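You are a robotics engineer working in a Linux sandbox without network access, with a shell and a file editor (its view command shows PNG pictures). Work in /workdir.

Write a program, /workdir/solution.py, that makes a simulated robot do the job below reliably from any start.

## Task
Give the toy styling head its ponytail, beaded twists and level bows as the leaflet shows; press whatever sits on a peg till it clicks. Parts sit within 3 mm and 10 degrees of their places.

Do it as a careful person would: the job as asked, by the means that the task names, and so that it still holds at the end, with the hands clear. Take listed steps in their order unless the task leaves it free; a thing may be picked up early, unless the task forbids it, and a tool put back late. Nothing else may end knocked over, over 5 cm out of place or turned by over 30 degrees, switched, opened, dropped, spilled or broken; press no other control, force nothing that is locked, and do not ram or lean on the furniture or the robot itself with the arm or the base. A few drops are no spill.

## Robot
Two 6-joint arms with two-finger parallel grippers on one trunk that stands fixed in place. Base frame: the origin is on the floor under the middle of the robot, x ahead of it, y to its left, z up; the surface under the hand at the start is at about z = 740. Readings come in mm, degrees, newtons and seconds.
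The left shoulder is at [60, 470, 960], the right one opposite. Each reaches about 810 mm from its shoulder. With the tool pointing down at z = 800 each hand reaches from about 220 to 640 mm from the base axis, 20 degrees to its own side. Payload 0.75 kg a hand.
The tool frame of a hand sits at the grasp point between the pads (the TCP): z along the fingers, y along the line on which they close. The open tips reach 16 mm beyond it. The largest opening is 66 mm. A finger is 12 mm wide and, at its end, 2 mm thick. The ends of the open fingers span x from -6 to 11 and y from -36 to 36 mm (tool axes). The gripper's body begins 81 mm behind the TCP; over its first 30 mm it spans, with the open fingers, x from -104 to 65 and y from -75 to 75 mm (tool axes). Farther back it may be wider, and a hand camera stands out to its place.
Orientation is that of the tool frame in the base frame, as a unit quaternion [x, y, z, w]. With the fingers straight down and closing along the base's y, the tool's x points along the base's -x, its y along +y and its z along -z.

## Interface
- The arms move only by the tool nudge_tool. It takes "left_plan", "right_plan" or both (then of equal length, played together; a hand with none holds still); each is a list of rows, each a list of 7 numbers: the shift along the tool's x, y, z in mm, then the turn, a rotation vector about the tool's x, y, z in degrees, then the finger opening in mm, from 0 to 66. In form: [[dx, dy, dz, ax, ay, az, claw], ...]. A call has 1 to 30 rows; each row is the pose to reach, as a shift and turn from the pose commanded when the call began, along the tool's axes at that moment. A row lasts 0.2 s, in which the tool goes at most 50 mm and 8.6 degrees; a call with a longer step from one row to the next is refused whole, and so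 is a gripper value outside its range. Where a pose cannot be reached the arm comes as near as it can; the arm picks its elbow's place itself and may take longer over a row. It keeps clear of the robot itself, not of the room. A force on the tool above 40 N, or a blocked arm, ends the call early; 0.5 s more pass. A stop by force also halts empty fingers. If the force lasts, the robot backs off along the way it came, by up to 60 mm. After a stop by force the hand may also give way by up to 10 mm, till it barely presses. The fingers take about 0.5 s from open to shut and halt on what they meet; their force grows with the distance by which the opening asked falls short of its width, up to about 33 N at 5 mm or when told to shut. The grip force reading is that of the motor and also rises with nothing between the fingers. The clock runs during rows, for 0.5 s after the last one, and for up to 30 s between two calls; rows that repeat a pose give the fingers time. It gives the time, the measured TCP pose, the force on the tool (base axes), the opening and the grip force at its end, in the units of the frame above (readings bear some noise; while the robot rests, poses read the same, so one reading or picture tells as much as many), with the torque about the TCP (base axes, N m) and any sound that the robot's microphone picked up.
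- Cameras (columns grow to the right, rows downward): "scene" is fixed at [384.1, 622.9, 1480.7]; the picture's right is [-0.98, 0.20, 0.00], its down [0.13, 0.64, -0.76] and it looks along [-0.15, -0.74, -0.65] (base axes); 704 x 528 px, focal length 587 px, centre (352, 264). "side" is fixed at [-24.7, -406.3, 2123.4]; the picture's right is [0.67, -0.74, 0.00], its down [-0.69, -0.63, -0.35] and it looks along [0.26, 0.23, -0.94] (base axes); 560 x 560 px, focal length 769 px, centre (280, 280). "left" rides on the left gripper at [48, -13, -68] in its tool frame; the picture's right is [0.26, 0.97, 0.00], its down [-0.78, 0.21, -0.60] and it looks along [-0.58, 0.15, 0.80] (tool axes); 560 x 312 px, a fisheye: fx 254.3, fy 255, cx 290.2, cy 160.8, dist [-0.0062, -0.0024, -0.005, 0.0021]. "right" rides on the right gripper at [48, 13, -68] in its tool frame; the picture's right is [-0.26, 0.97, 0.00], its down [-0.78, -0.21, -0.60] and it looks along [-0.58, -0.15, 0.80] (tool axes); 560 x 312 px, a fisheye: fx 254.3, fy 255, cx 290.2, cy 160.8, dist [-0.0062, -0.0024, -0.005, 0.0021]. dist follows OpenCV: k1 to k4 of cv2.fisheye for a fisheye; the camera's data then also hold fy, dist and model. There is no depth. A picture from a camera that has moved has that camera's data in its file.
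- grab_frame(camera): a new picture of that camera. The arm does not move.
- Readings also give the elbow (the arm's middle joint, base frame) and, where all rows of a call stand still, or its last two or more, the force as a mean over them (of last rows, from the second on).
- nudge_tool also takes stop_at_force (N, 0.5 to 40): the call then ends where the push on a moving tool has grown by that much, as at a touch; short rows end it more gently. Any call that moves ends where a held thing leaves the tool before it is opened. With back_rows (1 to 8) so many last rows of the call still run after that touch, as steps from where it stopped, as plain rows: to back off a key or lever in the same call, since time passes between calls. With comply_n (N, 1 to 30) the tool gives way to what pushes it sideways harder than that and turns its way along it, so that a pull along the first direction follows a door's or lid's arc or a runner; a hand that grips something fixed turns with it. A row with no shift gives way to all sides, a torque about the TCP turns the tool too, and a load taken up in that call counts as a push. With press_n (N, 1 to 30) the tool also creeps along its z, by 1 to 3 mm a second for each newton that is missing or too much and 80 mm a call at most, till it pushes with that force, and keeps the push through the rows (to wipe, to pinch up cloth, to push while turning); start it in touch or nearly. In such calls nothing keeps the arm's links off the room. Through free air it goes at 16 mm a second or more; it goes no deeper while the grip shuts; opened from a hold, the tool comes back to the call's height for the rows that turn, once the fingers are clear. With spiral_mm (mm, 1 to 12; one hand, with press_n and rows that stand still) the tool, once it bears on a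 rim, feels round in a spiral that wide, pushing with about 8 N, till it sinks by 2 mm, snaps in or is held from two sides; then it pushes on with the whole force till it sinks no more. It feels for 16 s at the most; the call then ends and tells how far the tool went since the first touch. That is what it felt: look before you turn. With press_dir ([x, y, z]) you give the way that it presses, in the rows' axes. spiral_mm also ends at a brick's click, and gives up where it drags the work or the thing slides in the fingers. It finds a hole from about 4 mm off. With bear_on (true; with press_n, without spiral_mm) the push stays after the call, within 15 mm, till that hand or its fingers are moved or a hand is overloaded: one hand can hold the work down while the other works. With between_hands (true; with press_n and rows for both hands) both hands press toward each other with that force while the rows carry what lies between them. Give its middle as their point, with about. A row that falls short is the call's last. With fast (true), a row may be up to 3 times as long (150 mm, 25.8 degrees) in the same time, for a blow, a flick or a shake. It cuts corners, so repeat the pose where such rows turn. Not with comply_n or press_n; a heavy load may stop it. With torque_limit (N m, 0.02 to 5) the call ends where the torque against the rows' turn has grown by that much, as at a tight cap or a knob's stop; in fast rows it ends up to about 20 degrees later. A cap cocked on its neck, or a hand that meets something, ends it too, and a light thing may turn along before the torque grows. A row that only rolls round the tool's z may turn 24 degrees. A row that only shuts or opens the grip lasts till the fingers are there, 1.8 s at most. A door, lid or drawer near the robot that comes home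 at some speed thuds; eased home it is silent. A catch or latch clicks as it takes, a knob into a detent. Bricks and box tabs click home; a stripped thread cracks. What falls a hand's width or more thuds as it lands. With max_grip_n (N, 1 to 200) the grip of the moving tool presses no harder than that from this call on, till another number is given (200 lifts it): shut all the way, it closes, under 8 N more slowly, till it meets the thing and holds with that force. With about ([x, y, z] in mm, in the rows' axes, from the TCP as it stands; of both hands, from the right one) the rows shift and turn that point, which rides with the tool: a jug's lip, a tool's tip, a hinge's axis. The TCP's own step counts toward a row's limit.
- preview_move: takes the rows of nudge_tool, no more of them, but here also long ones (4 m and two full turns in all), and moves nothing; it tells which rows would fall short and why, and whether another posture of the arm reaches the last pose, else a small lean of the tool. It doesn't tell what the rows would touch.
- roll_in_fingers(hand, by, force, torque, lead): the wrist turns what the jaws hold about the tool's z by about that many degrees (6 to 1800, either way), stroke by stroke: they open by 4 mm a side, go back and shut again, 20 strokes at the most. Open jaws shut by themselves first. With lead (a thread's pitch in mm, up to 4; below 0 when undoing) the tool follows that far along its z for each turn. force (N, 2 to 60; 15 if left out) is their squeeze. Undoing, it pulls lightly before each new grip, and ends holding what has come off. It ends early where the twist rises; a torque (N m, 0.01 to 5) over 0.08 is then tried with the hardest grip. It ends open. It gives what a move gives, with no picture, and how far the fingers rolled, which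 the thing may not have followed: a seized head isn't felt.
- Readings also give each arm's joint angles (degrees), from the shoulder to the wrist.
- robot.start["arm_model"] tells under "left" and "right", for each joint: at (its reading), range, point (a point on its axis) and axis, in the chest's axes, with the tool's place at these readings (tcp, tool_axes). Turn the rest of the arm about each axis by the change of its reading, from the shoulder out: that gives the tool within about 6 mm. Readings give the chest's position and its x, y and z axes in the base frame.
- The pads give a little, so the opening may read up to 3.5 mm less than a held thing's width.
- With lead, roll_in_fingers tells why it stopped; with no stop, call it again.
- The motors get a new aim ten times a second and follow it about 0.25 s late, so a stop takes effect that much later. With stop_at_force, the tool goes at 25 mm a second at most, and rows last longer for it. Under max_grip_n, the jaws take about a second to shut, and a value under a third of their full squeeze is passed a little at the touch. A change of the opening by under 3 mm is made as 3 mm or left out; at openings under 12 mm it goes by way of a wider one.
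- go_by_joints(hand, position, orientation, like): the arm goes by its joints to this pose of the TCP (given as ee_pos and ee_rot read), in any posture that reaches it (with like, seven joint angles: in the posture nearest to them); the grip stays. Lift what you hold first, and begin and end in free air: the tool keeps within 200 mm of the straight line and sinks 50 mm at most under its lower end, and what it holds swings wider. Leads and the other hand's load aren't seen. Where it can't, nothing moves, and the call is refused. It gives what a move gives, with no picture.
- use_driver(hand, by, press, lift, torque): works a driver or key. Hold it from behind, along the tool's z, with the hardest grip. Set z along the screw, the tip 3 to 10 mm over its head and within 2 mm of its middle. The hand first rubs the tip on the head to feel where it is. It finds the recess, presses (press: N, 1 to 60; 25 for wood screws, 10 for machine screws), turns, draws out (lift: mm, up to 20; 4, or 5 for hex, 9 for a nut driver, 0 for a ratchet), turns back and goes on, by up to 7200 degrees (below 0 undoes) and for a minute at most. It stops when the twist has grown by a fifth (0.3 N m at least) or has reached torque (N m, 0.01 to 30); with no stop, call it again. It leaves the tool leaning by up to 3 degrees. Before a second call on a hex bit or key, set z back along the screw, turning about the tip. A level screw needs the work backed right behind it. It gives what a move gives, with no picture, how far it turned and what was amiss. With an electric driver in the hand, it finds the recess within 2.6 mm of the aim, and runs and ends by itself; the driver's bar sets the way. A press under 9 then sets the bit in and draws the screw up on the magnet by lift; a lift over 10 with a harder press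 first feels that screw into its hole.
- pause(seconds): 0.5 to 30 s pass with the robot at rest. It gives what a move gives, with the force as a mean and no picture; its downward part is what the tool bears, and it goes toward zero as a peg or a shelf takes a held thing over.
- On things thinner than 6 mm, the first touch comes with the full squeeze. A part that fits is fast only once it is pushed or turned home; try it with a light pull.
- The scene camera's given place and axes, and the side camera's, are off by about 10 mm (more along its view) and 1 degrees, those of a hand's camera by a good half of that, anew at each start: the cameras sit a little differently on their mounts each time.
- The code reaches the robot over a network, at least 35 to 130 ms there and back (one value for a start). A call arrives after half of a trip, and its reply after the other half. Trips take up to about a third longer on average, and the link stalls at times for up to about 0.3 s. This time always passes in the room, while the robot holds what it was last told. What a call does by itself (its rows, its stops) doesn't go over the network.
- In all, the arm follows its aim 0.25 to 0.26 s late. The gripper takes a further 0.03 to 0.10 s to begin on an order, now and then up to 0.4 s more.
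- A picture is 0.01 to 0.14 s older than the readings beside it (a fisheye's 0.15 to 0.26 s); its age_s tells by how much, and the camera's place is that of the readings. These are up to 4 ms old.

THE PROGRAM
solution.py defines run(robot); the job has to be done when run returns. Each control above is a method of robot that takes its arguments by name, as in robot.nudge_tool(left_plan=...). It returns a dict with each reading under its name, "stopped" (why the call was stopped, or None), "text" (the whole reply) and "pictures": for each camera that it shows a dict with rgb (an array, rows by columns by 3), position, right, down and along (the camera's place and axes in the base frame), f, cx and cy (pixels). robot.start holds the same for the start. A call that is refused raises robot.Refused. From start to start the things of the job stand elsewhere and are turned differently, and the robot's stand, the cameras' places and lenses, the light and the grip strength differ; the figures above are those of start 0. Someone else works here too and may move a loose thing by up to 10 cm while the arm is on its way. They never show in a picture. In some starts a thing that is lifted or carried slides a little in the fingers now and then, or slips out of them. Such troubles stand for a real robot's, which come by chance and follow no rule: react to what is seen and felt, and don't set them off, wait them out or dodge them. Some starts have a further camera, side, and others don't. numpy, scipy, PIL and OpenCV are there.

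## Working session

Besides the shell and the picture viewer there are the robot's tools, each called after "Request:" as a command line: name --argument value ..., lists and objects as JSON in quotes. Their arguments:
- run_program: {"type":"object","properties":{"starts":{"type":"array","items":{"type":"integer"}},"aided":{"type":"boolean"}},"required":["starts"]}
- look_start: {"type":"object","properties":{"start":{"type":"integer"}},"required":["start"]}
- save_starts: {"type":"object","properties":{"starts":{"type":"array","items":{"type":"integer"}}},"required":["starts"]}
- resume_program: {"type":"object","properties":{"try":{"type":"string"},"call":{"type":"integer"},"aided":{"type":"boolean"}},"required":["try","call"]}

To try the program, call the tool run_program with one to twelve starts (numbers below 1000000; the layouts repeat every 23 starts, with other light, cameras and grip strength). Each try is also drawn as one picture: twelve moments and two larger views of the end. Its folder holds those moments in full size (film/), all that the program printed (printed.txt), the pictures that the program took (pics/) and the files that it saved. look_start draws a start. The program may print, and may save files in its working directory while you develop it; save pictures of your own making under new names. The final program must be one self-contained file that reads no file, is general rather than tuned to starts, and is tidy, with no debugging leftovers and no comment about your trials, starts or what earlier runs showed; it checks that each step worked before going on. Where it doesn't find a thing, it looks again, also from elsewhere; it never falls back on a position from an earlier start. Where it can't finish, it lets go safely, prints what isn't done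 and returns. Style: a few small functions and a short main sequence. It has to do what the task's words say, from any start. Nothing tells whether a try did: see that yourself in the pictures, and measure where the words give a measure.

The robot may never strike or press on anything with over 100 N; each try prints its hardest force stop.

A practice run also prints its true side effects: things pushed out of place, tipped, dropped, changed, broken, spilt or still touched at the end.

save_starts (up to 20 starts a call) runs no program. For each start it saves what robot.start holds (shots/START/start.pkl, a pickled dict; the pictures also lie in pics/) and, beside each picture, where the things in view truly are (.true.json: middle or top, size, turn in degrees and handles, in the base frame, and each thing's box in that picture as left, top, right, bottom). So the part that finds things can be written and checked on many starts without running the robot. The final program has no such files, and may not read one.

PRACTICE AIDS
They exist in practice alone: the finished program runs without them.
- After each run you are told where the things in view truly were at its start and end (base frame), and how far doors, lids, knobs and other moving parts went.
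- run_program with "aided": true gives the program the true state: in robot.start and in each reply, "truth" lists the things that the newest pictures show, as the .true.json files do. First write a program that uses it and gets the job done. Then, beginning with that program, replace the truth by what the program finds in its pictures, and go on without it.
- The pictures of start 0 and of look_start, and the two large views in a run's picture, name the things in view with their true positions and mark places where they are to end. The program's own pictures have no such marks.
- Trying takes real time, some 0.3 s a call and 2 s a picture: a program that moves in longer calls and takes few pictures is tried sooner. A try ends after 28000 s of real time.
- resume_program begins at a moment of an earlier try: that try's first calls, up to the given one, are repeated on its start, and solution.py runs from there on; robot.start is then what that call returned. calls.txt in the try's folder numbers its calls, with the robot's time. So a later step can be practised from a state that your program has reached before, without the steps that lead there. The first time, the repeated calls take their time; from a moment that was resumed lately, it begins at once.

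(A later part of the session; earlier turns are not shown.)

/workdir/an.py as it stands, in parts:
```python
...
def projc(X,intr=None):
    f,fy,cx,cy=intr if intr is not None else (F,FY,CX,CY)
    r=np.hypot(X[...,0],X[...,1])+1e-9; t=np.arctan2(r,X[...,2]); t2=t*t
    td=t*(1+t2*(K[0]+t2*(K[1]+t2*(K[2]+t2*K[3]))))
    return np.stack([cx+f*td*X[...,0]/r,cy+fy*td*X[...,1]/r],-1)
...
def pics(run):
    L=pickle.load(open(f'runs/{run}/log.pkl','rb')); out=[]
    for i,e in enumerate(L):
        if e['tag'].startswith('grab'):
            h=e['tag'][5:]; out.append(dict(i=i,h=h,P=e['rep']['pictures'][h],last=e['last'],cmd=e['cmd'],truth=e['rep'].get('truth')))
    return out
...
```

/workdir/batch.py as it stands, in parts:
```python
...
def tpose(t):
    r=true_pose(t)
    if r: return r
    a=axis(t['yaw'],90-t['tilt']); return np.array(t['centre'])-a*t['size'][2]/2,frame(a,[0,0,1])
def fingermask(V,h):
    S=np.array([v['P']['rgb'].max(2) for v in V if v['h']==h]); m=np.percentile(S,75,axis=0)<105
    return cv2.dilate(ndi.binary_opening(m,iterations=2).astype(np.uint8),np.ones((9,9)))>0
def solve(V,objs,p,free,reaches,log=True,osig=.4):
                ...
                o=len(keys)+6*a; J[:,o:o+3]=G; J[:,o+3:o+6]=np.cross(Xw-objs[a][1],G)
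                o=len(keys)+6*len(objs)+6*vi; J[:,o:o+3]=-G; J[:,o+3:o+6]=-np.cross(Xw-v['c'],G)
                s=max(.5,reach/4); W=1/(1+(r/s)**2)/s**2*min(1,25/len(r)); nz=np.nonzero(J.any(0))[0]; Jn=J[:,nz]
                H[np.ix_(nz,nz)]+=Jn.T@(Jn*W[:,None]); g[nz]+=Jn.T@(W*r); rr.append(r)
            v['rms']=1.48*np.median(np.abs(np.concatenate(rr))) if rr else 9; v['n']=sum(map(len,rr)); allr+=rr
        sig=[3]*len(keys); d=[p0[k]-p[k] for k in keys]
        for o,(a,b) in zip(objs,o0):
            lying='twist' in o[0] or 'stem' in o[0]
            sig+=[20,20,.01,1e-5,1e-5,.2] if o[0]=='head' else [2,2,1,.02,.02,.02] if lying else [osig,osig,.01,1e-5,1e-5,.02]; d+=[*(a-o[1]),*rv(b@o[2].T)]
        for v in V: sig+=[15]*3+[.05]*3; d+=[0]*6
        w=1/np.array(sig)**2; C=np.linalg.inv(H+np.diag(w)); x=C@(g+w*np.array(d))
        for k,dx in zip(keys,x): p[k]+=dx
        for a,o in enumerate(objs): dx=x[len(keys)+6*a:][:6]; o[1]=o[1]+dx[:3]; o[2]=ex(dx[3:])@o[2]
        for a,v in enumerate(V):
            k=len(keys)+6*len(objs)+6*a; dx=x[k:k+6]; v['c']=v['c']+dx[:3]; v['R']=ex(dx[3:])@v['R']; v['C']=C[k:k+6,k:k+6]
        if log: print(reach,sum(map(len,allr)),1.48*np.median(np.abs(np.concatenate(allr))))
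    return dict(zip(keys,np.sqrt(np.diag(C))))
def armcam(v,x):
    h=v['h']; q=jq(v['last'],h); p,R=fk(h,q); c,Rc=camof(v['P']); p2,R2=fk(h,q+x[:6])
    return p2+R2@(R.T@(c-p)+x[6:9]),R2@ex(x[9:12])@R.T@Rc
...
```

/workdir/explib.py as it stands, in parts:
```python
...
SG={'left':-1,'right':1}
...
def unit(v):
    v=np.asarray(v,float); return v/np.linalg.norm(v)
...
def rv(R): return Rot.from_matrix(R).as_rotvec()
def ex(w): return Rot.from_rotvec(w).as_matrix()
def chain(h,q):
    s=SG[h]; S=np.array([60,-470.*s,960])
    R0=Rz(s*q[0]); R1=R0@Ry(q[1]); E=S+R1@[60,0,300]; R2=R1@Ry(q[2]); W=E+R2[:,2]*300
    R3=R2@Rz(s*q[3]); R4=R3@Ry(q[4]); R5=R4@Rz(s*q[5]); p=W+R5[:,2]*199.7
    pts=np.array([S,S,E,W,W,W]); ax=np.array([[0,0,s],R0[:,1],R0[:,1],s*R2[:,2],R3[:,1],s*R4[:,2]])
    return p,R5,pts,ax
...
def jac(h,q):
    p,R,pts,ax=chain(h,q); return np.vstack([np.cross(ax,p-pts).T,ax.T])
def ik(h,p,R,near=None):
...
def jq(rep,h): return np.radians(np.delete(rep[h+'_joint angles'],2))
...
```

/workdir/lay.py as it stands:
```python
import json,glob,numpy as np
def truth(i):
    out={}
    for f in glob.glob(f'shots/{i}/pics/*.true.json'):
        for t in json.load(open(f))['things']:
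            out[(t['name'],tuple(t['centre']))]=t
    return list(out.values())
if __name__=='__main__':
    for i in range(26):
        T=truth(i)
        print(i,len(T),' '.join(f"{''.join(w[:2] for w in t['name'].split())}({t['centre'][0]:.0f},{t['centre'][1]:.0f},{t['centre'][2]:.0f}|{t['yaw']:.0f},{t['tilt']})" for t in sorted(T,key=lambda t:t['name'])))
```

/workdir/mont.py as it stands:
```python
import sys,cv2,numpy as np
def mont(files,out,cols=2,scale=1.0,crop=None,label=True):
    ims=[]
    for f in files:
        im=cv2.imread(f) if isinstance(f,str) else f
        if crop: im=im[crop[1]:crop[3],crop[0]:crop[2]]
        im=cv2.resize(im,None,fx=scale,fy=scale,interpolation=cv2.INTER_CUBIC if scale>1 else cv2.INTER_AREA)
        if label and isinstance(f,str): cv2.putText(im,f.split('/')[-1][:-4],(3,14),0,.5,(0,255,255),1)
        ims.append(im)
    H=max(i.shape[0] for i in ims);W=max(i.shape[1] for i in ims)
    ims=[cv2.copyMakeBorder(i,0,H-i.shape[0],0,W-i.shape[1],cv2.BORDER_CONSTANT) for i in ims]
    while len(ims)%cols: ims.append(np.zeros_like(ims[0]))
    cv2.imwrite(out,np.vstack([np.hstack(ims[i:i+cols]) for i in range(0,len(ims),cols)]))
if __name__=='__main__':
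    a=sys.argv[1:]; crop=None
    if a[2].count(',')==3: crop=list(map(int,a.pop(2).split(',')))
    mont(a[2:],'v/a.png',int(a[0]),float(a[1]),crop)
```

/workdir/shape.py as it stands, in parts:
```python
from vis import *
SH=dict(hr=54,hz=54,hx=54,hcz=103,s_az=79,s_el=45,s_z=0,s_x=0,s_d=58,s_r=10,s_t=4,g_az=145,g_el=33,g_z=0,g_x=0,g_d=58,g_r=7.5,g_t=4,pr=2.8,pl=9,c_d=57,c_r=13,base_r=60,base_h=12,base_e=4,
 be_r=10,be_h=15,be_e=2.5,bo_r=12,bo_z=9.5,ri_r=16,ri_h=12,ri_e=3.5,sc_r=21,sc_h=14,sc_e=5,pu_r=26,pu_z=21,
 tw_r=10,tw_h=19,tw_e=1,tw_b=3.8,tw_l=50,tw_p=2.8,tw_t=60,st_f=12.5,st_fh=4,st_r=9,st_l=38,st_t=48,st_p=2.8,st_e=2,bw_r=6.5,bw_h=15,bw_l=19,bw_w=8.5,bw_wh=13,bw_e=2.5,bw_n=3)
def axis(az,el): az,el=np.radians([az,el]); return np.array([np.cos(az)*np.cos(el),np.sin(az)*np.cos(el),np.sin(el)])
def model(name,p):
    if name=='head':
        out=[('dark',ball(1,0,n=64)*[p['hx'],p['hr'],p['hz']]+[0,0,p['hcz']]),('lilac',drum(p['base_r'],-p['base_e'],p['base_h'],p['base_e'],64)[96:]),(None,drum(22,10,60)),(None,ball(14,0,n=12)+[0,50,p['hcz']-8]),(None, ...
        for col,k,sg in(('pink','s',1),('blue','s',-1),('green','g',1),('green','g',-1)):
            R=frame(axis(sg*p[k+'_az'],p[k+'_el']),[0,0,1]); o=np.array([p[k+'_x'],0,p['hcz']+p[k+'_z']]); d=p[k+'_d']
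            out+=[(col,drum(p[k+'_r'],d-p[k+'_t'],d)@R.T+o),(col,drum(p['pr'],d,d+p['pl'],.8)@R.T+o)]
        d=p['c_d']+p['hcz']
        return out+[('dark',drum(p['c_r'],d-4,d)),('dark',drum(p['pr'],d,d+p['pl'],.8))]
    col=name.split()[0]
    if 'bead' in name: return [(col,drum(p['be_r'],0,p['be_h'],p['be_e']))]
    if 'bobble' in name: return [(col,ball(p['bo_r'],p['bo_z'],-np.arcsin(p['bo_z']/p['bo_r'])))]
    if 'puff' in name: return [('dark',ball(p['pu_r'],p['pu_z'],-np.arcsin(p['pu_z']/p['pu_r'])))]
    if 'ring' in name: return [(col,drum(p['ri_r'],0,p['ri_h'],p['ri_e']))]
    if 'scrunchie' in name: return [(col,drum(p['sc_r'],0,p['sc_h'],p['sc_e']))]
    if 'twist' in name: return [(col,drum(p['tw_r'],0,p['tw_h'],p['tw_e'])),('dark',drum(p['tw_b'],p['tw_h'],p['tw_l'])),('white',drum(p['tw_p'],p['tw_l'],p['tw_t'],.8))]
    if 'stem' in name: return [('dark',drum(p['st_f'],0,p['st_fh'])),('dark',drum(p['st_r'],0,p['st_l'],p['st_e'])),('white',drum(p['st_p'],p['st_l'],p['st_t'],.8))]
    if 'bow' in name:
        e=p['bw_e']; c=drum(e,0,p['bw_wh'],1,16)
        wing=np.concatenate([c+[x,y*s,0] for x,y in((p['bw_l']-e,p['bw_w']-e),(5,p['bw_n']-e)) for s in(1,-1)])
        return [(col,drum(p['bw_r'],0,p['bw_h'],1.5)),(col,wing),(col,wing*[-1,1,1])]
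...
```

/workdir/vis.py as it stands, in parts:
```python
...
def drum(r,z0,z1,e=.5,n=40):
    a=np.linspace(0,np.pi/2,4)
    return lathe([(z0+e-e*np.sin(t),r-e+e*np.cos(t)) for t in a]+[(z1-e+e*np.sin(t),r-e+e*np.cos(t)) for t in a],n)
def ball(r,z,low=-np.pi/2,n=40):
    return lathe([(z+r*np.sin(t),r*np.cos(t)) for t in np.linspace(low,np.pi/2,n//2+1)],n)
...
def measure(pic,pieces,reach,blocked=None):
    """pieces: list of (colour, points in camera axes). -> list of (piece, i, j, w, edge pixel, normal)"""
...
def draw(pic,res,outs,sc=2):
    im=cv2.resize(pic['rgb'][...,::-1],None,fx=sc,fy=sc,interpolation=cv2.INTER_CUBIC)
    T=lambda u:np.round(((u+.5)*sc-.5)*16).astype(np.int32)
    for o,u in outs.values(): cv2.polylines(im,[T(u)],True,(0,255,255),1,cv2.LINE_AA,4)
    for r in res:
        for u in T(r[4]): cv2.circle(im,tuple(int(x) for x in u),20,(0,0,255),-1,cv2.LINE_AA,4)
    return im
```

View /workdir/v/a.png

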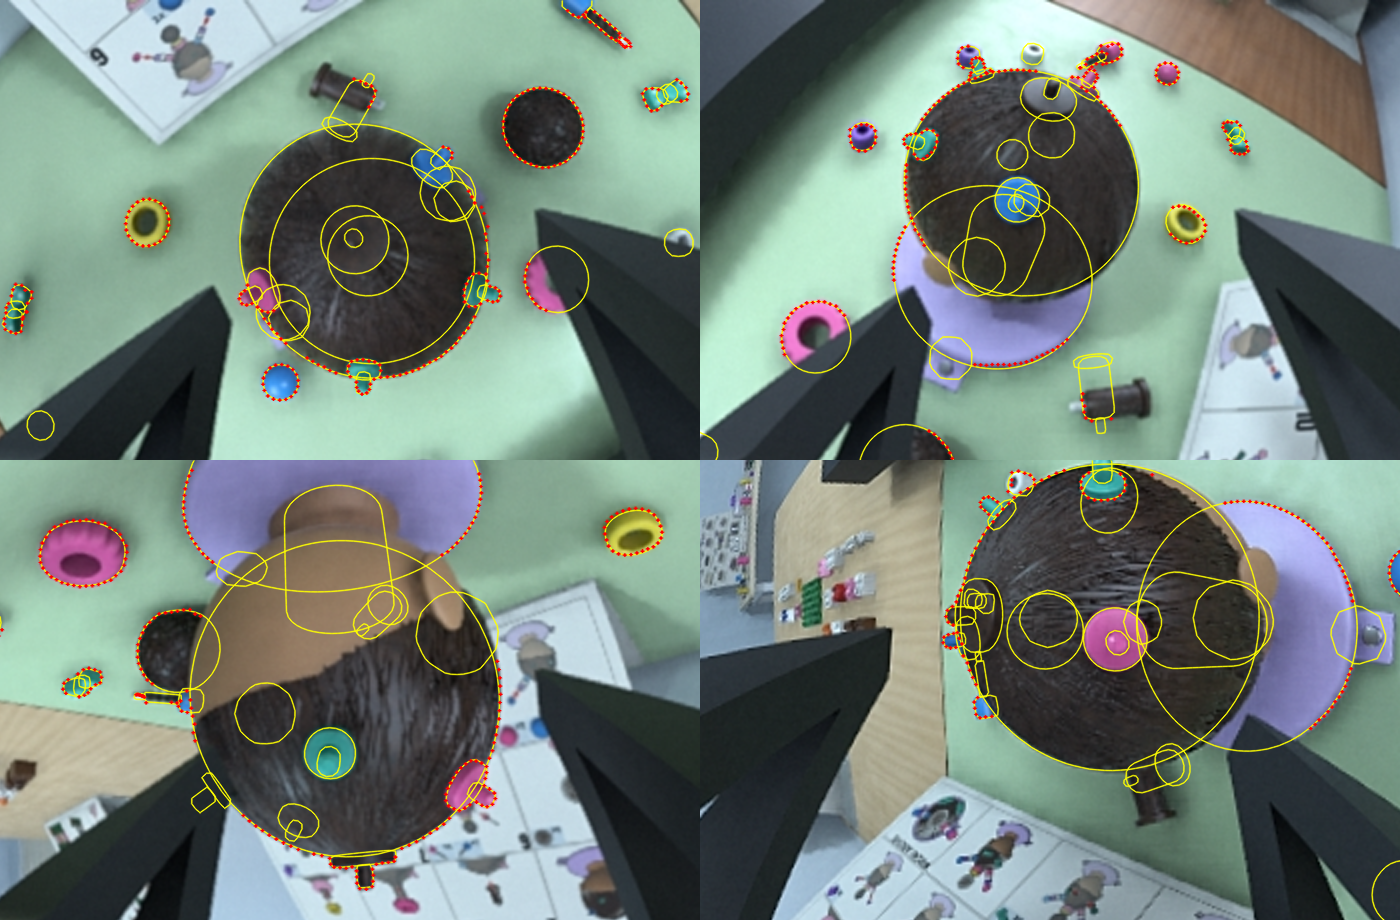

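```bash
cd /workdir; python3 - <<'E'
import re
s=open('batch.py').read()
s=s.replace("m=np.percentile(S,75,axis=0)<105\n","m=np.percentile(S,75,axis=0)<105; m[:,225:355]=False; m[:85]=False\n")
s=s.replace("a=axis(t['yaw'],90-t['tilt'])","a=axis(t['yaw']-(90 if 'stem' in t['name'] else 0),90-t['tilt'])")
s=s.replace("[2,2,1,.02,.02,.02] if lying","[2,2,1,.1,.1,.1] if lying")
open('batch.py','w').write(s)
s=open('shape.py').read()
s=s.replace("ball(1,0,n=64)*[p['hx'],p['hr'],p['hz']]+[0,0,p['hcz']]","ball(1,0,n=64)*[p['hx'],p['hr'],p['hz']]+[p['hcx'],0,p['hcz']]").replace("SH=dict(","SH=dict(hcx=0,c_x=0,")
s=s.replace("[('dark',drum(p['c_r'],d-4,d)),('dark',drum(p['pr'],d,d+p['pl'],.8))]","[('dark',drum(p['c_r'],d-4,d)+[p['c_x'],0,0]),('dark',drum(p['pr'],d,d+p['pl'],.8)+[p['c_x'],0,0])]")
open('shape.py','w').write(s)
E
cat > t7.py <<'E'
from batch import *
ALL,objs,p=pickle.load(open('b5.pkl','rb')); p.update(hcx=0,c_x=0)
for run in('005_start0','006_start23'):
    V=[v for v in ALL if v['run']==run]
    for h in SG:
        m=fingermask(V,h)
        for v in V:
            if v['h']==h: v['mask']=m
for o,t in zip(objs[1:],truth(0)): o[1],o[2]=tpose(t)
for k in SH:
    if k[:2] in('st','be','bo','ri','sc','pu','tw','bw'): p[k]=SH[k]
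p.update(be_h=15.3,bo_z=9.4,ri_h=12,sc_h=14.6,pu_z=20,pu_r=27,bw_h=15.4,sc_r=22,ri_r=16.6)
fixed=['be_h','bo_z','ri_h','sc_h','pu_z','bw_h']
V=[v for v in ALL if '005' in v['run']]
solve(V,objs,p,['hr','hx','hz','hcz','s_d','g_d','s_az','s_el','g_az','g_el','base_r','pu_r'],[6,6,5,4,4],False)
solve([v for v in ALL if '006' in v['run']],[[o[0],o[1].copy(),o[2].copy()] for o in objs],dict(p),[],[12,12,10,8,8,6,6,4,4],False,.01)
sd=solve(ALL,objs,p,[k for k in p if k not in fixed],[4,4,3,3,3,2,2,2,2])
print({k:round(float(p[k]),2) for k in p})
print(objs[0]); print([(v['i'],v['n'],round(float(v['rms']),2)) for v in ALL])
pickle.dump((ALL,objs,p),open('b7.pkl','wb'))
from mont import mont
mont([draw(v['P'],*v['res'])[:460,250:850] for v in (V[14],V[21],ALL[41],ALL[42],ALL[43],ALL[48])],'v/a.png',3)
E
time python3 t7.py
```

```text
4 16257 0.44822154032000244
4 16258 0.374657392386744
3 16154 0.35246658790682556
3 16177 0.3458552359380522
3 16200 0.34121778000228337
2 15967 0.3331136558596335
2 15995 0.32155909527676674
2 15967 0.31272314063108325
2 16003 0.3097792338327597
{'hr': 56.68, 'hz': 64.5, 'hx': 61.59, 'hcz': 96.07, 's_az': 80.87, 's_el': 40.53, 's_z': 9.66, 's_x': 1.58, 's_d': 56.69, 's_r': 8.92, 's_t': 3.96, 'g_az': 141.92, 'g_el': 33.89, 'g_z': 6.97, 'g_x': -5.67, 'g_d': 56.45, 'g_r': 6.87, 'g_t': 3.51, 'pr': 2.91, 'pl': 8.19, 'c_d': 67.09, 'c_r': 11.91, 'base_r': 65.66, 'base_h': 10.24, 'base_e': -1.61, 'be_r': 10.0, 'be_h': 15.3, 'be_e': 2.41, 'bo_r': 12.06, 'bo_z': 9.4, 'ri_r': 16.65, 'ri_h': 12.0, 'ri_e': 3.24, 'sc_r': 22.49, 'sc_h': 14.6, 'sc_e': 5.64, 'pu_r': 26.98, 'pu_z': 20.0, 'tw_r': 10.2, 'tw_h': 18.24, 'tw_e': 1.68, 'tw_b': 3.9, 'tw_l': 50.19, 'tw_p': 2.56, 'tw_t': 59.76, 'st_f': 13.04, 'st_fh': 4.73, 'st_r': 9.69, 'st_l': 40.22, 'st_t': 47.64, 'st_p':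 2.53, 'st_e': 3.93, 'bw_r': 6.34, 'bw_h': 15.4, 'bw_l': 18.99, 'bw_w': 8.48, 'bw_wh': 12.01, 'bw_e': 3.59, 'bw_n': 4.12, 'hcx': 0.49, 'c_x': 0.41}
['head', array([ 378.0340467 , -100.77948348,  740.00780779]), array([[ 9.99999975e-01, -2.25017906e-04,  2.55724199e-07],
       [ 2.25017906e-04,  9.99999975e-01, -3.09788508e-07],
       [-2.55654484e-07,  3.09846043e-07,  1.00000000e+00]])]
[(3, 395, 0.3), (7, 404, 0.38), (11, 334, 0.32), (15, 388, 0.31), (19, 416, 0.28), (23, 387, 0.31), (27, 419, 0.27), (31, 386, 0.32), (35, 322, 0.31), (39, 378, 0.23), (43, 352, 0.27), (47, 379, 0.28), (51, 313, 0.33), (55, 324, 0.38), (59, 355, 0.35), (63, 281, 0.4), (67, 284, 0.25), (71, 363, 0.32), (75, 355, 0.36), (79, 271, 0.37), (86, 206, 0.32), (90, 245, 0.19), (94, 335, 0.3), (98, 305, 0.23), (102, 286, 0.24), (106, 332, 0.24), (110, 373, 0.24), (114, 341, 0.29), (118, 244, 0.44), (122, 258, 0.29), (126, 271, 0.29), (130, 291, 0.34), (134, 359, 0.29), (138, 292, 0.3), (142, 306, 0.26), (146, 242, 0.28), (150, 280, 0.28), (154, 468, 0.27), (158, 285, 0.28), (3, 260, 0.5), (15, 209, 0.42), (19, 150, 0.84), (23, 178, 0.41), (27, 286, 0.55), (31, 253, 0.52), (35, 239, 0.39), (38, 296, 0.36), (40, 243, 0.24), (47, 193, 0.31), (51, 266, 0.35), (55, 110, 0.18), (59, 83, 0.59), (63, 204, 0.5), (67, 208, 0.49)]
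real	0m29.510s
user	0m29.511s
sys	0m1.488s
```

View /workdir/v/a.png

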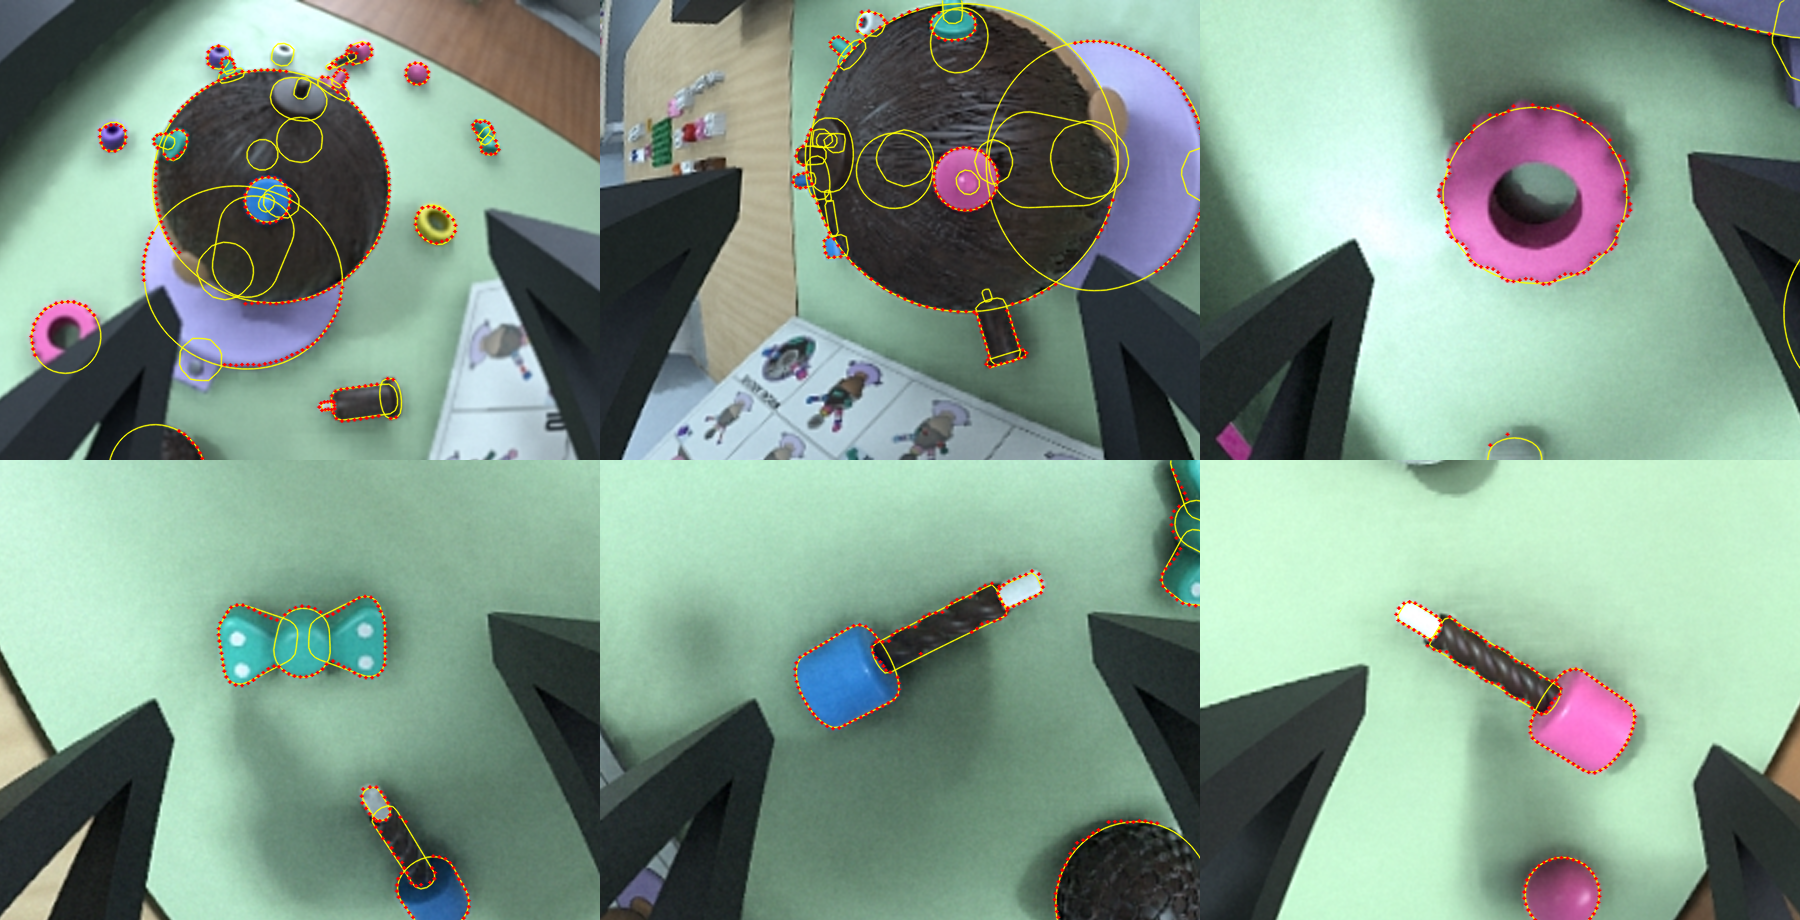

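```bash
cd /workdir; cat > t8.py <<'E'
from batch import *
np.set_printoptions(suppress=True,linewidth=200,precision=2)
ALL,objs,p=pickle.load(open('b7.pkl','rb'))
def grav(h,q):
    P,R,pts,ax=chain(h,q); ms=[(1,(pts[1]+pts[2])/2,.9),(2,(pts[2]+pts[3])/2,.9),(4,(P+pts[3]*2)/3,.3),(5,P-R[:,2]*100-R[:,0]*20,.6)]
    return np.array([sum(m*9.81*np.cross(X-pts[j],[0,0,-1])@ax[j] for k,X,m in ms if k>=j) for j in range(6)])/1000
def wrench(v):
    h=v['h'];q=jq(v['last'],h); J=jac(h,q); return J[:3].T@np.array(v['last'][h+'_contact_force'])/1000+J[3:].T@np.array(v['last'][h+'_ft_torque'])
for h in SG:
    V=[v for v in ALL if v['h']==h and '005' in v['run']]
    for v in V:
        q=jq(v['last'],h); v['g']=grav(h,q); v['t']=wrench(v); v['W']=np.linalg.cholesky(np.linalg.inv(v['C']+np.diag([.2**2]*3+[.001**2]*3))).T
    def err(x,mode):
        o=[]
        for v in V:
            y=x[:12].copy()
            if 'g' in mode: y[:6]+=x[12:18]*v['g']
            if 's' in mode: y[:6]+=x[18:24]*np.tanh(v['g']/.05)
            if 't' in mode: y[:6]+=x[24:30]*v['t']
            if 'k' in mode: y[:6]+=x[30:36]*(jq(v['last'],h)-[.8,.5,1.4,0,1.2,0])
            c,R=armcam(v,y); o.append(np.r_[v['c']-c,rv(v['R']@R.T)])
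        return np.array(o)
    for mode in('','g','s','t','k','gs','gst','gstk'):
        r=least_squares(lambda x:np.r_[np.concatenate([v['W']@e for v,e in zip(V,err(x,mode))]),x/([.03]*6+[6]*3+[.02]*3+[.02]*24)],np.zeros(36)); e=err(r.x,mode)
        print(h,mode,'cost',round(r.cost),'pos',e[:,:3].std(0),'rot',np.degrees(e[:,3:].std(0)))
        if mode in('','gstk'): print('  off',np.degrees(r.x[:6]),r.x[6:9],np.degrees(r.x[9:12]));print(np.degrees(r.x[12:]).reshape(4,6))
    print('sd',np.sqrt(np.mean([np.diag(v['C']) for v in V],0))*[1,1,1,57,57,57])
E
python3 t8.py
```

```text
left  cost 1091 pos [0.75 0.91 1.64] rot [0.16 0.16 0.12]
  off [-1.05 -0.05 -0.58  1.97  1.85 -1.73] [-3.98  1.11  2.8 ] [-0.57 -0.2  -0.83]
[[0. 0. 0. 0. 0. 0.]
 [0. 0. 0. 0. 0. 0.]
 [0. 0. 0. 0. 0. 0.]
 [0. 0. 0. 0. 0. 0.]]
left g cost 1033 pos [0.73 0.94 1.53] rot [0.15 0.14 0.16]
left s cost 1069 pos [0.78 0.93 1.64] rot [0.16 0.13 0.15]
left t cost 1055 pos [0.72 0.88 1.57] rot [0.16 0.17 0.13]
left k cost 1004 pos [0.74 0.82 1.44] rot [0.16 0.14 0.17]
left gs cost 1030 pos [0.73 0.95 1.53] rot [0.15 0.13 0.17]
left gst cost 980 pos [0.85 0.92 1.5 ] rot [0.15 0.16 0.18]
left gstk cost 912 pos [0.82 0.81 1.44] rot [0.15 0.17 0.18]
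  off [-0.81  1.08 -0.66  2.12  1.46 -1.15] [-3.07  1.57 -3.05] [-0.6  -0.25 -0.14]
[[ 0.   -0.1  -0.05  0.58 -1.55 -0.37]
 [ 0.    0.48 -0.29  0.1   0.14 -0.21]
 [ 0.05 -0.04 -0.07  0.35 -0.19 -3.36]
 [-1.23  0.04 -0.19  0.46 -0.77 -0.05]]
sd [0.3  0.25 0.25 0.04 0.06 0.05]
right  cost 333 pos [0.67 0.78 0.71] rot [0.07 0.09 0.13]
  off [ 0.07 -0.1   0.23  0.85 -1.05 -0.98] [ 4.49  2.71 -3.54] [0.12 0.21 0.19]
[[0. 0. 0. 0. 0. 0.]
 [0. 0. 0. 0. 0. 0.]
 [0. 0. 0. 0. 0. 0.]
 [0. 0. 0. 0. 0. 0.]]
right g cost 257 pos [0.67 0.88 0.57] rot [0.13 0.09 0.09]
right s cost 303 pos [0.65 0.79 0.72] rot [0.1  0.09 0.09]
right t cost 271 pos [0.58 0.79 0.68] rot [0.12 0.09 0.09]
right k cost 194 pos [0.63 0.73 0.58] rot [0.11 0.09 0.1 ]
right gs cost 256 pos [0.67 0.88 0.56] rot [0.13 0.09 0.09]
right gst cost 241 pos [0.59 0.82 0.52] rot [0.13 0.09 0.09]
right gstk cost 157 pos [0.54 0.7  0.48] rot [0.1  0.08 0.1 ]
  off [ 0.05  0.06  0.09  0.85 -0.33 -0.75] [4.11 2.3  1.49] [0.1  0.25 0.01]
[[ 0.   -0.06 -0.11 -0.63  0.21  0.27]
 [ 0.    0.03  0.04 -0.04 -0.03 -0.06]
 [-0.06 -0.06 -0.09  0.41  0.04 -0.59]
 [ 1.12  1.36  0.62 -0.95  0.07  0.01]]
sd [0.3  0.25 0.24 0.04 0.06 0.05]
```

```bash
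cd /workdir; cat > t9.py <<'E'
from an import *
np.set_printoptions(suppress=True,linewidth=200,precision=2)
import t8
E
cat > t9.py <<'E'
from an import *
np.set_printoptions(suppress=True,linewidth=200,precision=2)
def grav(h,q):
    P,R,pts,ax=chain(h,q); ms=[(1,(pts[1]+pts[2])/2,.9),(2,(pts[2]+pts[3])/2,.9),(4,(P+pts[3]*2)/3,.3),(5,P-R[:,2]*100-R[:,0]*20,.6)]
    return np.array([sum(m*9.81*np.cross(X-pts[j],[0,0,-1])@ax[j] for k,X,m in ms if k>=j) for j in range(6)])/1000
for run in('005_start0','006_start23'):
  L=pickle.load(open(f'runs/{run}/log.pkl','rb'))
  for h in ('right','left'):
    D=[]
    for i,e in enumerate(L):
        if e['tag'] in('move '+h,'goj '+h):
            l=e['last']; q=jq(l,h); q=ik(h,l[h+'_ee_pos'],Rot.from_quat(l[h+'_ee_rot']).as_matrix(),q); qc=ik(h,*e['cmd'][h],q)
            if qc is None: continue
            J=jac(h,q); t=J[:3].T@np.array(l[h+'_contact_force'])/1000+J[3:].T@np.array(l[h+'_ft_torque'])
            D.append(np.r_[np.degrees(q-qc),t,grav(h,q),i,np.degrees(q)])
    D=np.array(D); print(run,h)
    for j in range(6):
        A=np.c_[D[:,6+j],D[:,12+j],np.ones(len(D))]; x=np.linalg.lstsq(A,D[:,j],rcond=None)[0]; print(j,'deg/Nm, deg/Nm grav, const',x,'res',(A@x-D[:,j]).std().round(3),'tau range',np.percentile(D[:,6+j],[3,97]))
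    if run=='005_start0' and h=='right':
        for d in D[-54:-18]: print(d[:6],d[6:12],d[19:22])
E
python3 t9.py
```

```text
005_start0 right
0 deg/Nm, deg/Nm grav, const [0.06 0.   0.02] res 0.168 tau range [-1.8   1.83]
1 deg/Nm, deg/Nm grav, const [0.06 0.05 0.68] res 0.647 tau range [-1.66  2.58]
2 deg/Nm, deg/Nm grav, const [ 0.15  0.17 -0.1 ] res 0.34 tau range [-4.4   4.09]
3 deg/Nm, deg/Nm grav, const [ 0.04  0.58 -0.08] res 0.181 tau range [-0.65  0.62]
4 deg/Nm, deg/Nm grav, const [-0.06  0.26 -0.06] res 0.291 tau range [-3.31  2.9 ]
5 deg/Nm, deg/Nm grav, const [ 1.36  1.15 -0.03] res 0.218 tau range [-0.06  0.04]
[ 0.05  0.38  0.88 -0.02  0.28 -0.17] [-0.07  0.92  3.35  0.02  2.5   0.03] [47.48 24.06 69.29]
[ 0.21  0.43  0.7  -0.11  0.17 -0.01] [ 0.23  1.16  3.97  0.12  2.66 -0.01] [47.51 24.34 68.74]
[ 0.31  0.3   1.   -0.11 -0.    0.09] [0.5  1.41 3.93 0.27 2.49 0.03] [47.48 24.44 68.68]
[ 0.27  0.39  0.86 -0.11  0.05  0.05] [-0.28  1.04  3.83 -0.13  2.57 -0.03] [47.31 24.76 68.17]
[ 0.24  0.36  1.02 -0.12 -0.24  0.02] [ 0.43  1.3   3.87  0.23  2.4  -0.03] [47.14 24.96 67.97]
[ 0.35  0.31  0.95 -0.12 -0.12  0.13] [0.32 1.13 3.87 0.21 2.53 0.02] [47.12 25.14 67.52]
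[ 0.33  0.5   0.72 -0.2   0.01  0.11] [-0.01  1.36  4.13  0.09  2.66  0.04] [46.97 25.56 66.92]
[ 0.24  0.37  0.9  -0.21 -0.05  0.02] [0.07 1.8  4.52 0.08 2.74 0.01] [46.75 25.68 66.71]
[ 0.11  0.61  0.52 -0.21  0.09 -0.11] [ 0.23 -0.41 -0.37  0.13  0.03 -0.  ] [46.75 25.68 66.71]
[-0.06  0.79  0.22 -0.13  0.12 -0.29] [-0.6  -1.57 -1.97 -0.21 -0.65 -0.01] [46.71 25.63 66.79]
[-0.09  1.07 -0.07 -0.12  0.3  -0.2 ] [-0.3  -1.02 -2.6  -0.1  -1.56 -0.  ] [46.81 25.67 66.88]
[-0.05  1.32 -0.17 -0.19  0.4  -0.16] [ 0.24 -0.71 -2.62  0.14 -1.69 -0.06] [46.99 25.68 67.15]
[-0.14  1.48 -0.25 -0.11  0.4  -0.25] [-0.54 -0.84 -3.27 -0.21 -2.18 -0.03] [47.03 25.62 67.43]
[-0.18  1.78 -0.41 -0.01  0.49 -0.29] [-0.13 -1.22 -3.81 -0.03 -2.41 -0.04] [47.12 25.69 67.64]
[-0.11  1.94 -0.32 -0.16  0.42 -0.22] [-0.27 -0.55 -3.8  -0.15 -2.76 -0.05] [47.32 25.62 68.09]
[-0.16  2.07 -0.17 -0.08  0.21 -0.27] [-0.07 -0.4  -4.22 -0.14 -3.16 -0.04] [47.4  25.53 68.6 ]
[-0.27  1.79  0.2  -0.08 -0.04 -0.26] [-0.23 -0.69 -4.55 -0.23 -3.28  0.01] [47.43 25.02 69.31]
[-0.28  1.76  0.13 -0.08  0.06 -0.27] [ 0.11 -0.36 -4.43 -0.05 -3.33 -0.02] [47.55 24.77 69.6 ]
[-0.22  1.46  0.68 -0.07 -0.19 -0.22] [-0.23  0.71 -0.58 -0.21 -1.   -0.03] [47.73 24.72 69.76]
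[-0.22  1.15  1.02 -0.07 -0.38 -0.22] [-0.16  1.78  2.01 -0.16  0.54 -0.01] [47.85 24.65 69.71]
[-0.28  0.92  1.17  0.01 -0.39 -0.28] [-0.15  2.32  2.77 -0.14  0.93 -0.04] [47.92 24.67 69.47]
[-0.21  0.76  0.99  0.   -0.22 -0.21] [ 0.1   1.92  3.03 -0.03  1.34 -0.02] [48.11 24.77 68.89]
[-0.31  0.46  1.13 -0.01 -0.37 -0.31] [-0.26  1.01  3.55 -0.22  2.24 -0.05] [48.13 24.71 68.63]
[-0.28  0.23  1.09 -0.03 -0.43 -0.27] [-0.06  1.45  4.19 -0.14  2.59 -0.05] [48.28 24.74 68.19]
[-0.14  0.2   1.11 -0.03 -0.42 -0.25] [ 0.14  1.22  4.16 -0.04  2.72 -0.01] [48.53 24.97 67.79]
[-0.22  0.44  0.85 -0.02 -0.23 -0.34] [ 0.08  1.02  4.02 -0.06  2.71 -0.04] [48.57 25.46 67.12]
[-0.09  0.7   0.44 -0.02 -0.08 -0.2 ] [ 0.21  0.5   1.43 -0.01  0.85  0.01] [48.59 25.46 67.12]
[ 0.07  0.91  0.17 -0.09  0.06 -0.04] [ 0.29 -0.97 -2.59  0.04 -1.53  0.02] [48.63 25.42 67.26]
[ 0.14  1.21 -0.03  0.    0.2   0.03] [ 0.23 -0.77 -2.82  0.01 -1.79  0.  ] [48.58 25.46 67.47]
[ 0.17  1.46  0.04 -0.07  0.12 -0.06] [ 0.16 -0.75 -3.25 -0.02 -2.19 -0.01] [48.49 25.47 67.94]
[ 0.14  1.63  0.18 -0.06 -0.03  0.03] [ 0.14 -0.59 -4.01 -0.   -2.88 -0.01] [48.34 25.38 68.48]
[ 0.23  1.9   0.03 -0.05  0.02  0.12] [ 0.25 -0.43 -4.05  0.01 -3.01  0.04] [48.31 25.4  68.72]
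[ 0.15  1.77  0.25 -0.06 -0.07  0.04] [ 0.04 -0.42 -4.3  -0.04 -3.21 -0.01] [48.11 25.02 69.33]
[ 0.22  1.76  0.13 -0.06  0.06  0.11] [ 0.12 -0.41 -4.36 -0.01 -3.24  0.04] [48.05 24.77 69.6 ]
[ 0.15  1.83  0.06 -0.07  0.06  0.03] [ 0.02 -0.61 -4.3  -0.06 -3.06  0.02] [47.86 24.6  69.91]
[ 0.21  1.72  0.13 -0.07  0.1   0.1 ] [-0.03 -0.41 -4.29 -0.07 -3.16  0.  ] [47.8  24.25 70.36]
005_start0 left
0 deg/Nm, deg/Nm grav, const [-0.03  0.    0.02] res 0.115 tau range [-2.08  2.37]
1 deg/Nm, deg/Nm grav, const [0.34 0.02 0.87] res 0.509 tau range [-2.52  3.23]
2 deg/Nm, deg/Nm grav, const [ 0.18  0.29 -0.61] res 0.335 tau range [-4.03  3.37]
3 deg/Nm, deg/Nm grav, const [-0.02  0.54 -0.06] res 0.23 tau range [-0.71  0.62]
4 deg/Nm, deg/Nm grav, const [ 0.01  0.39 -0.03] res 0.362 tau range [-3.55  2.97]
5 deg/Nm, deg/Nm grav, const [-0.83  0.86  0.01] res 0.274 tau range [-0.08  0.07]
006_start23 right
0 deg/Nm, deg/Nm grav, const [0.13 0.   0.01] res 0.205 tau range [-0.4   0.35]
1 deg/Nm, deg/Nm grav, const [ 0.08 -0.05  1.2 ] res 0.703 tau range [-1.82  2.48]
2 deg/Nm, deg/Nm grav, const [ 0.14  0.61 -1.5 ] res 0.735 tau range [-4.68  4.25]
3 deg/Nm, deg/Nm grav, const [-0.15 -0.04  0.02] res 0.107 tau range [-0.19  0.23]
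4 deg/Nm, deg/Nm grav, const [-0.   -0.97 -0.1 ] res 0.453 tau range [-4.15  3.43]
5 deg/Nm, deg/Nm grav, const [ 4.89 -1.81 -0.02] res 0.273 tau range [-0.06  0.06]
006_start23 left
0 deg/Nm, deg/Nm grav, const [0.29 0.   0.08] res 0.138 tau range [-0.58  0.3 ]
1 deg/Nm, deg/Nm grav, const [ 0.32 -0.04  0.95] res 0.604 tau range [-2.15  2.52]
2 deg/Nm, deg/Nm grav, const [ 0.14 -0.34  1.72] res 0.358 tau range [-3.19  3.85]
3 deg/Nm, deg/Nm grav, const [ 0.14  0.6  -0.21] res 0.126 tau range [-0.27  0.18]
4 deg/Nm, deg/Nm grav, const [ 0.1   0.2  -0.13] res 0.374 tau range [-2.43  2.47]
5 deg/Nm, deg/Nm grav, const [  1.16 -23.16   0.05] res 0.213 tau range [-0.08  0.07]
```

```bash
cd /workdir
cat > fing.py <<'E'
from vis import *
np.set_printoptions(suppress=True,linewidth=200,precision=2)
FP=dict(a=6,b=12,t=14,w=6,e=2,y0=0,y1=0,y2=0,t2=14)
def finger(p,gap,sg):
    P=np.array([[p['w'],p['y0'],16],[-p['w'],p['y0'],16],[p['w'],p['e'],16],[-p['w'],p['e'],16],[p['b'],p['y1'],-20],[-p['a'],p['y1'],-20],[p['b'],p['t'],-20],[-p['a'],p['t2'],-20]],float)
    P[:,1]=(P[:,1]+gap/2)*sg; return P
def mount0(h):
    s=-SG[h]; a=unit([-.5768,.153*s,.8024]); r=unit([.2565*s,.9665,0]); r=unit(r-a*(r@a)); return np.array([47,-12*s,-67.5]),np.c_[r,np.cross(a,r),a]
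if __name__=='__main__':
    G=[]
    for i in range(26):
        s=pickle.load(open(f'shots/{i}/start.pkl','rb'))
        for h in SG: G.append([h,[(s['pictures'][h],s[h+'_finger_gap'])],*mount0(h)])
    V=pics('006_start23'); G[47][1]=[(v['P'],v['last']['right_finger_gap']) for v in V[:5]]; G[47][2]=G[47][2]+[-7,-2,-3]
    print([g for _,g in G[47][1]])
    from mont import mont
    ims=[]
    for P,gap in G[47][1][:3]+G[47][1][4:]:
        c,R=G[47][2:]; pcs=[('dark',(finger(FP,gap,s)-c)@R) for s in(1,-1)]
        P2=dict(P); P2['rgb']=(255*(P['rgb']/255.)**.6).astype(np.uint8); res,outs=measure(P,pcs,10); ims.append(draw(P2,res,outs,1))
    mont(ims,'v/a.png',2,1.5)
E
python3 fing.py
```

```text
[66.0, 45.0, 22.1, 10.0, 0.0]
```

View /workdir/v/a.png

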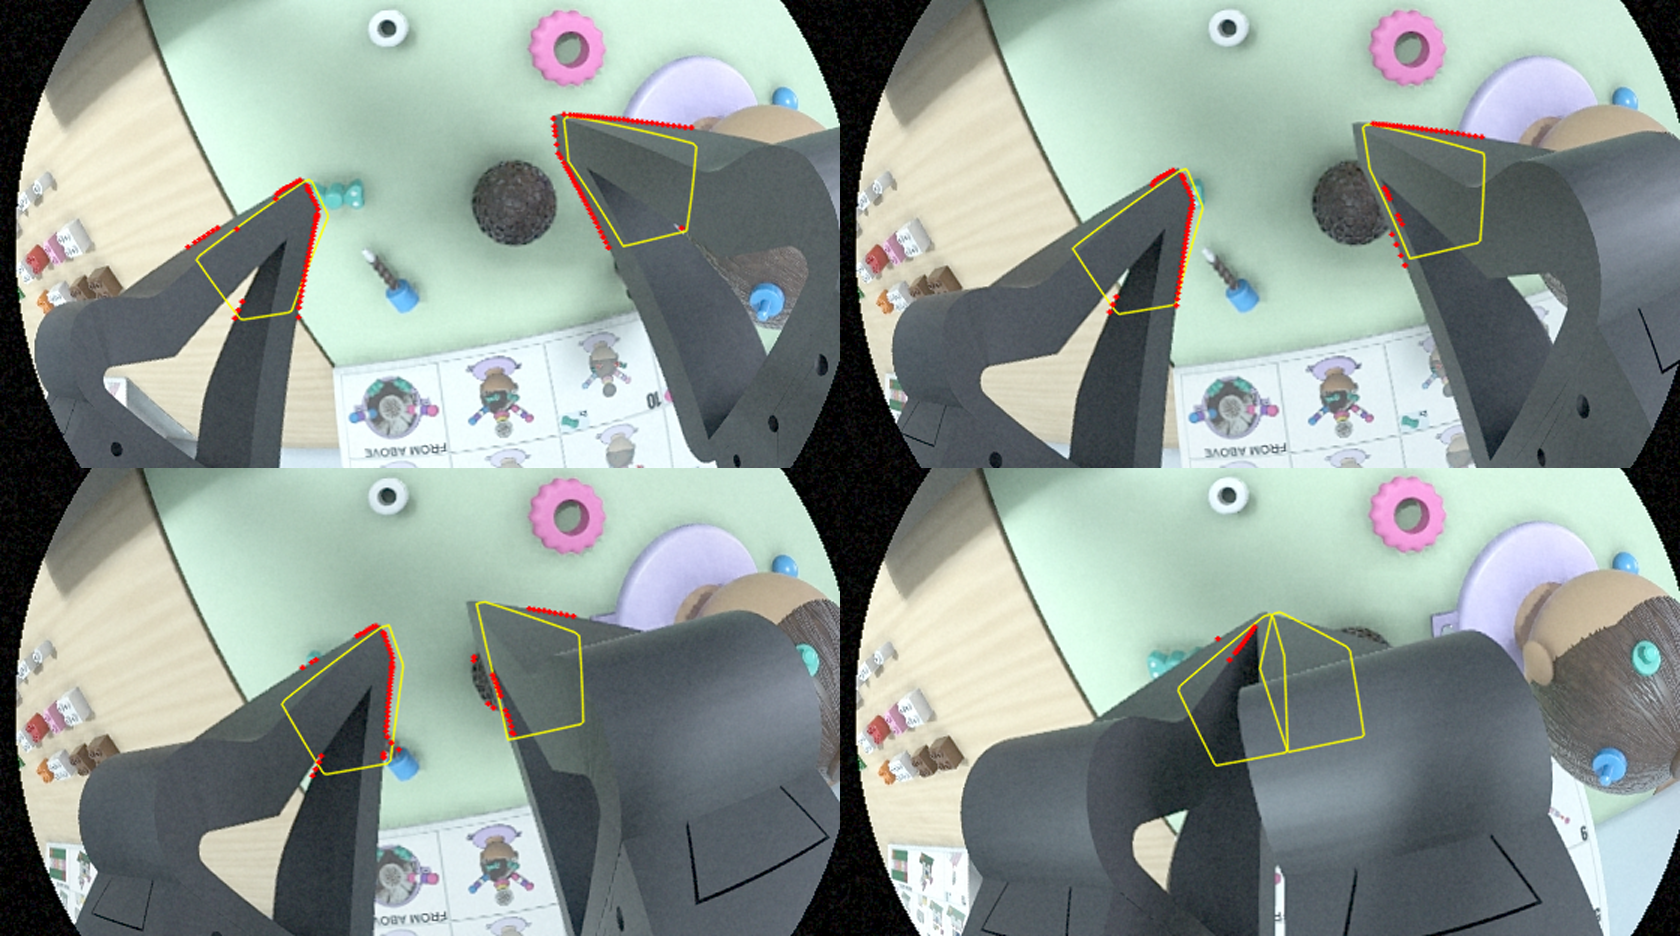

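```bash
cd /workdir; cat > t10.py <<'E'
from fing import *
from mont import mont
def rear(p,gap,sg):
    P=np.array([[x,y,-8] for x in(-11,13) for y in(-.8,14)]+[[x,y,-55] for x in(-22,36) for y in(-.8,45)],float)
    P[:,1]=(P[:,1]+gap/2)*sg; return P
G=[]
for i in range(26):
    s=pickle.load(open(f'shots/{i}/start.pkl','rb'))
    for h in SG: G.append([h,[(s['pictures'][h],s[h+'_finger_gap'])],*mount0(h)])
V=pics('006_start23'); G[47][1]=[(v['P'],v['last']['right_finger_gap']) for v in V[:4]]+[(V[6]['P'],66)]
p=dict(FP); p.update(t=18,t2=18); keys=['a','b','t','w','e','y0','y1']
for it,reach in enumerate([20,20,14,10,6,6,4,3,3,3,2,2]):
    N=len(keys)+6*len(G); H=np.zeros((N,N)); g=np.zeros(N); rr=[]; ims=[]
    for gi,(h,Ps,c,R) in enumerate(G):
        for P,gap in Ps:
            pcs=[('dark',(finger(p,gap,s)-c)@R) for s in(1,-1)]+[(None,(rear(p,gap,s)-c)@R) for s in(1,-1)]
            res,outs=measure(P,pcs,reach)
            if gi in(47,0,5,40): ims.append(draw(P,res,outs,1)[40:260,100:480])
            for k,i,j,w,e,n in res:
                Xc=pcs[k][1][i]*(1-w)+pcs[k][1][j]*w; u=projc(Xc); r=((e-u)*n).sum(1)
                Gd=np.stack([((projc(Xc+d*.01)-u)*n).sum(1)/.01 for d in np.eye(3)],1)@R.T; J=np.zeros((len(r),N))
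                for ki,key in enumerate(keys):
                    q=dict(p); q[key]+=1; D=finger(q,gap,1-2*k)-finger(p,gap,1-2*k); J[:,ki]=((D[i]*(1-w)+D[j]*w)*Gd).sum(1)
                o=len(keys)+6*gi; J[:,o:o+3]=-Gd; J[:,o+3:o+6]=-np.cross(Xc@R.T,Gd)
                s=max(.4,reach/4); W=1/(1+(r/s)**2)/s**2; H+=J.T@(J*W[:,None]); g+=J.T@(W*r); rr.append(r)
    sig=[.01 if it<4 else 5]*len(keys); d=[0]*len(keys)
    for h,Ps,c,R in G: c0,R0=mount0(h); sig+=[4]*3+[.008]*3; d+=[*(c0-c),*rv(R0@R.T)]
    w=1/np.array(sig)**2; C=np.linalg.inv(H+np.diag(w)); x=C@(g+w*np.array(d))
    for k,dx in zip(keys,x): p[k]+=dx
    p['t2']=p['t']
    for gi,Gi in enumerate(G): dx=x[len(keys)+6*gi:][:6]; Gi[2]=Gi[2]+dx[:3]; Gi[3]=ex(dx[3:])@Gi[3]
    print(reach,sum(map(len,rr)),1.48*np.median(np.abs(np.concatenate(rr))),np.array([p[k] for k in keys]))
for h in SG:
    D=np.array([np.r_[c-mount0(h)[0],np.degrees(rv(R@mount0(h)[1].T))] for hh,_,c,R in G if hh==h]); print(h,D.mean(0),D.std(0),D[0],D[23])
print(np.sqrt(np.diag(C))[len(keys):][:6],np.sqrt(np.diag(C))[len(keys)+6*47:][:6])
mont(ims,'v/a.png',3,1.4)
E
python3 t10.py
```

```text
20 3151 11.189998222326563 [ 6. 12. 18.  6.  2. -0. -0.]
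20 3413 2.515672616086123 [ 6. 12. 18.  6.  2. -0. -0.]
14 3355 1.1665884299821303 [ 6.01 12.   18.    6.01  2.   -0.   -0.01]
10 3270 0.8582927939098717 [ 6.01 12.01 18.    6.    2.    0.   -0.01]
6 3201 0.682126455045552 [13.9  12.23 17.68  5.12  1.56 -0.3   2.09]
6 3113 0.27566583623105056 [16.78 12.14 17.6   4.94  1.53 -0.34  2.78]
4 3060 0.17914376728590103 [17.16 12.21 17.38  4.91  1.54 -0.32  2.88]
3 3053 0.1583682822594711 [17.19 12.22 17.29  4.91  1.53 -0.32  2.89]
3 3042 0.15000833505750957 [17.17 12.24 17.22  4.91  1.53 -0.31  2.88]
3 3042 0.1475718402296039 [17.1  12.26 17.17  4.91  1.56 -0.27  2.88]
2 3037 0.1461145305153993 [17.01 12.5  16.53  4.9   1.6  -0.24  2.86]
2 3044 0.1336619424340093 [16.96 12.52 16.49  4.9   1.59 -0.23  2.83]
left [-1.29 -0.16 -1.27  0.02 -0.04  0.  ] [5.   3.23 6.77 0.25 0.15 0.3 ] [-7.48  3.22  3.14 -0.17 -0.13 -0.21] [-1.53 -1.61  3.82 -0.02 -0.33  0.67]
right [-3.    0.05 -0.05 -0.08 -0.07  0.19] [4.34 3.17 5.56 0.25 0.19 0.26] [ 1.27  2.43 -2.09 -0.01  0.16 -0.15] [-9.06  1.03 -3.34  0.22  0.1   0.52]
[0.44 0.55 0.36 0.01 0.01 0.  ] [0.41 0.41 0.43 0.   0.01 0.  ]
```

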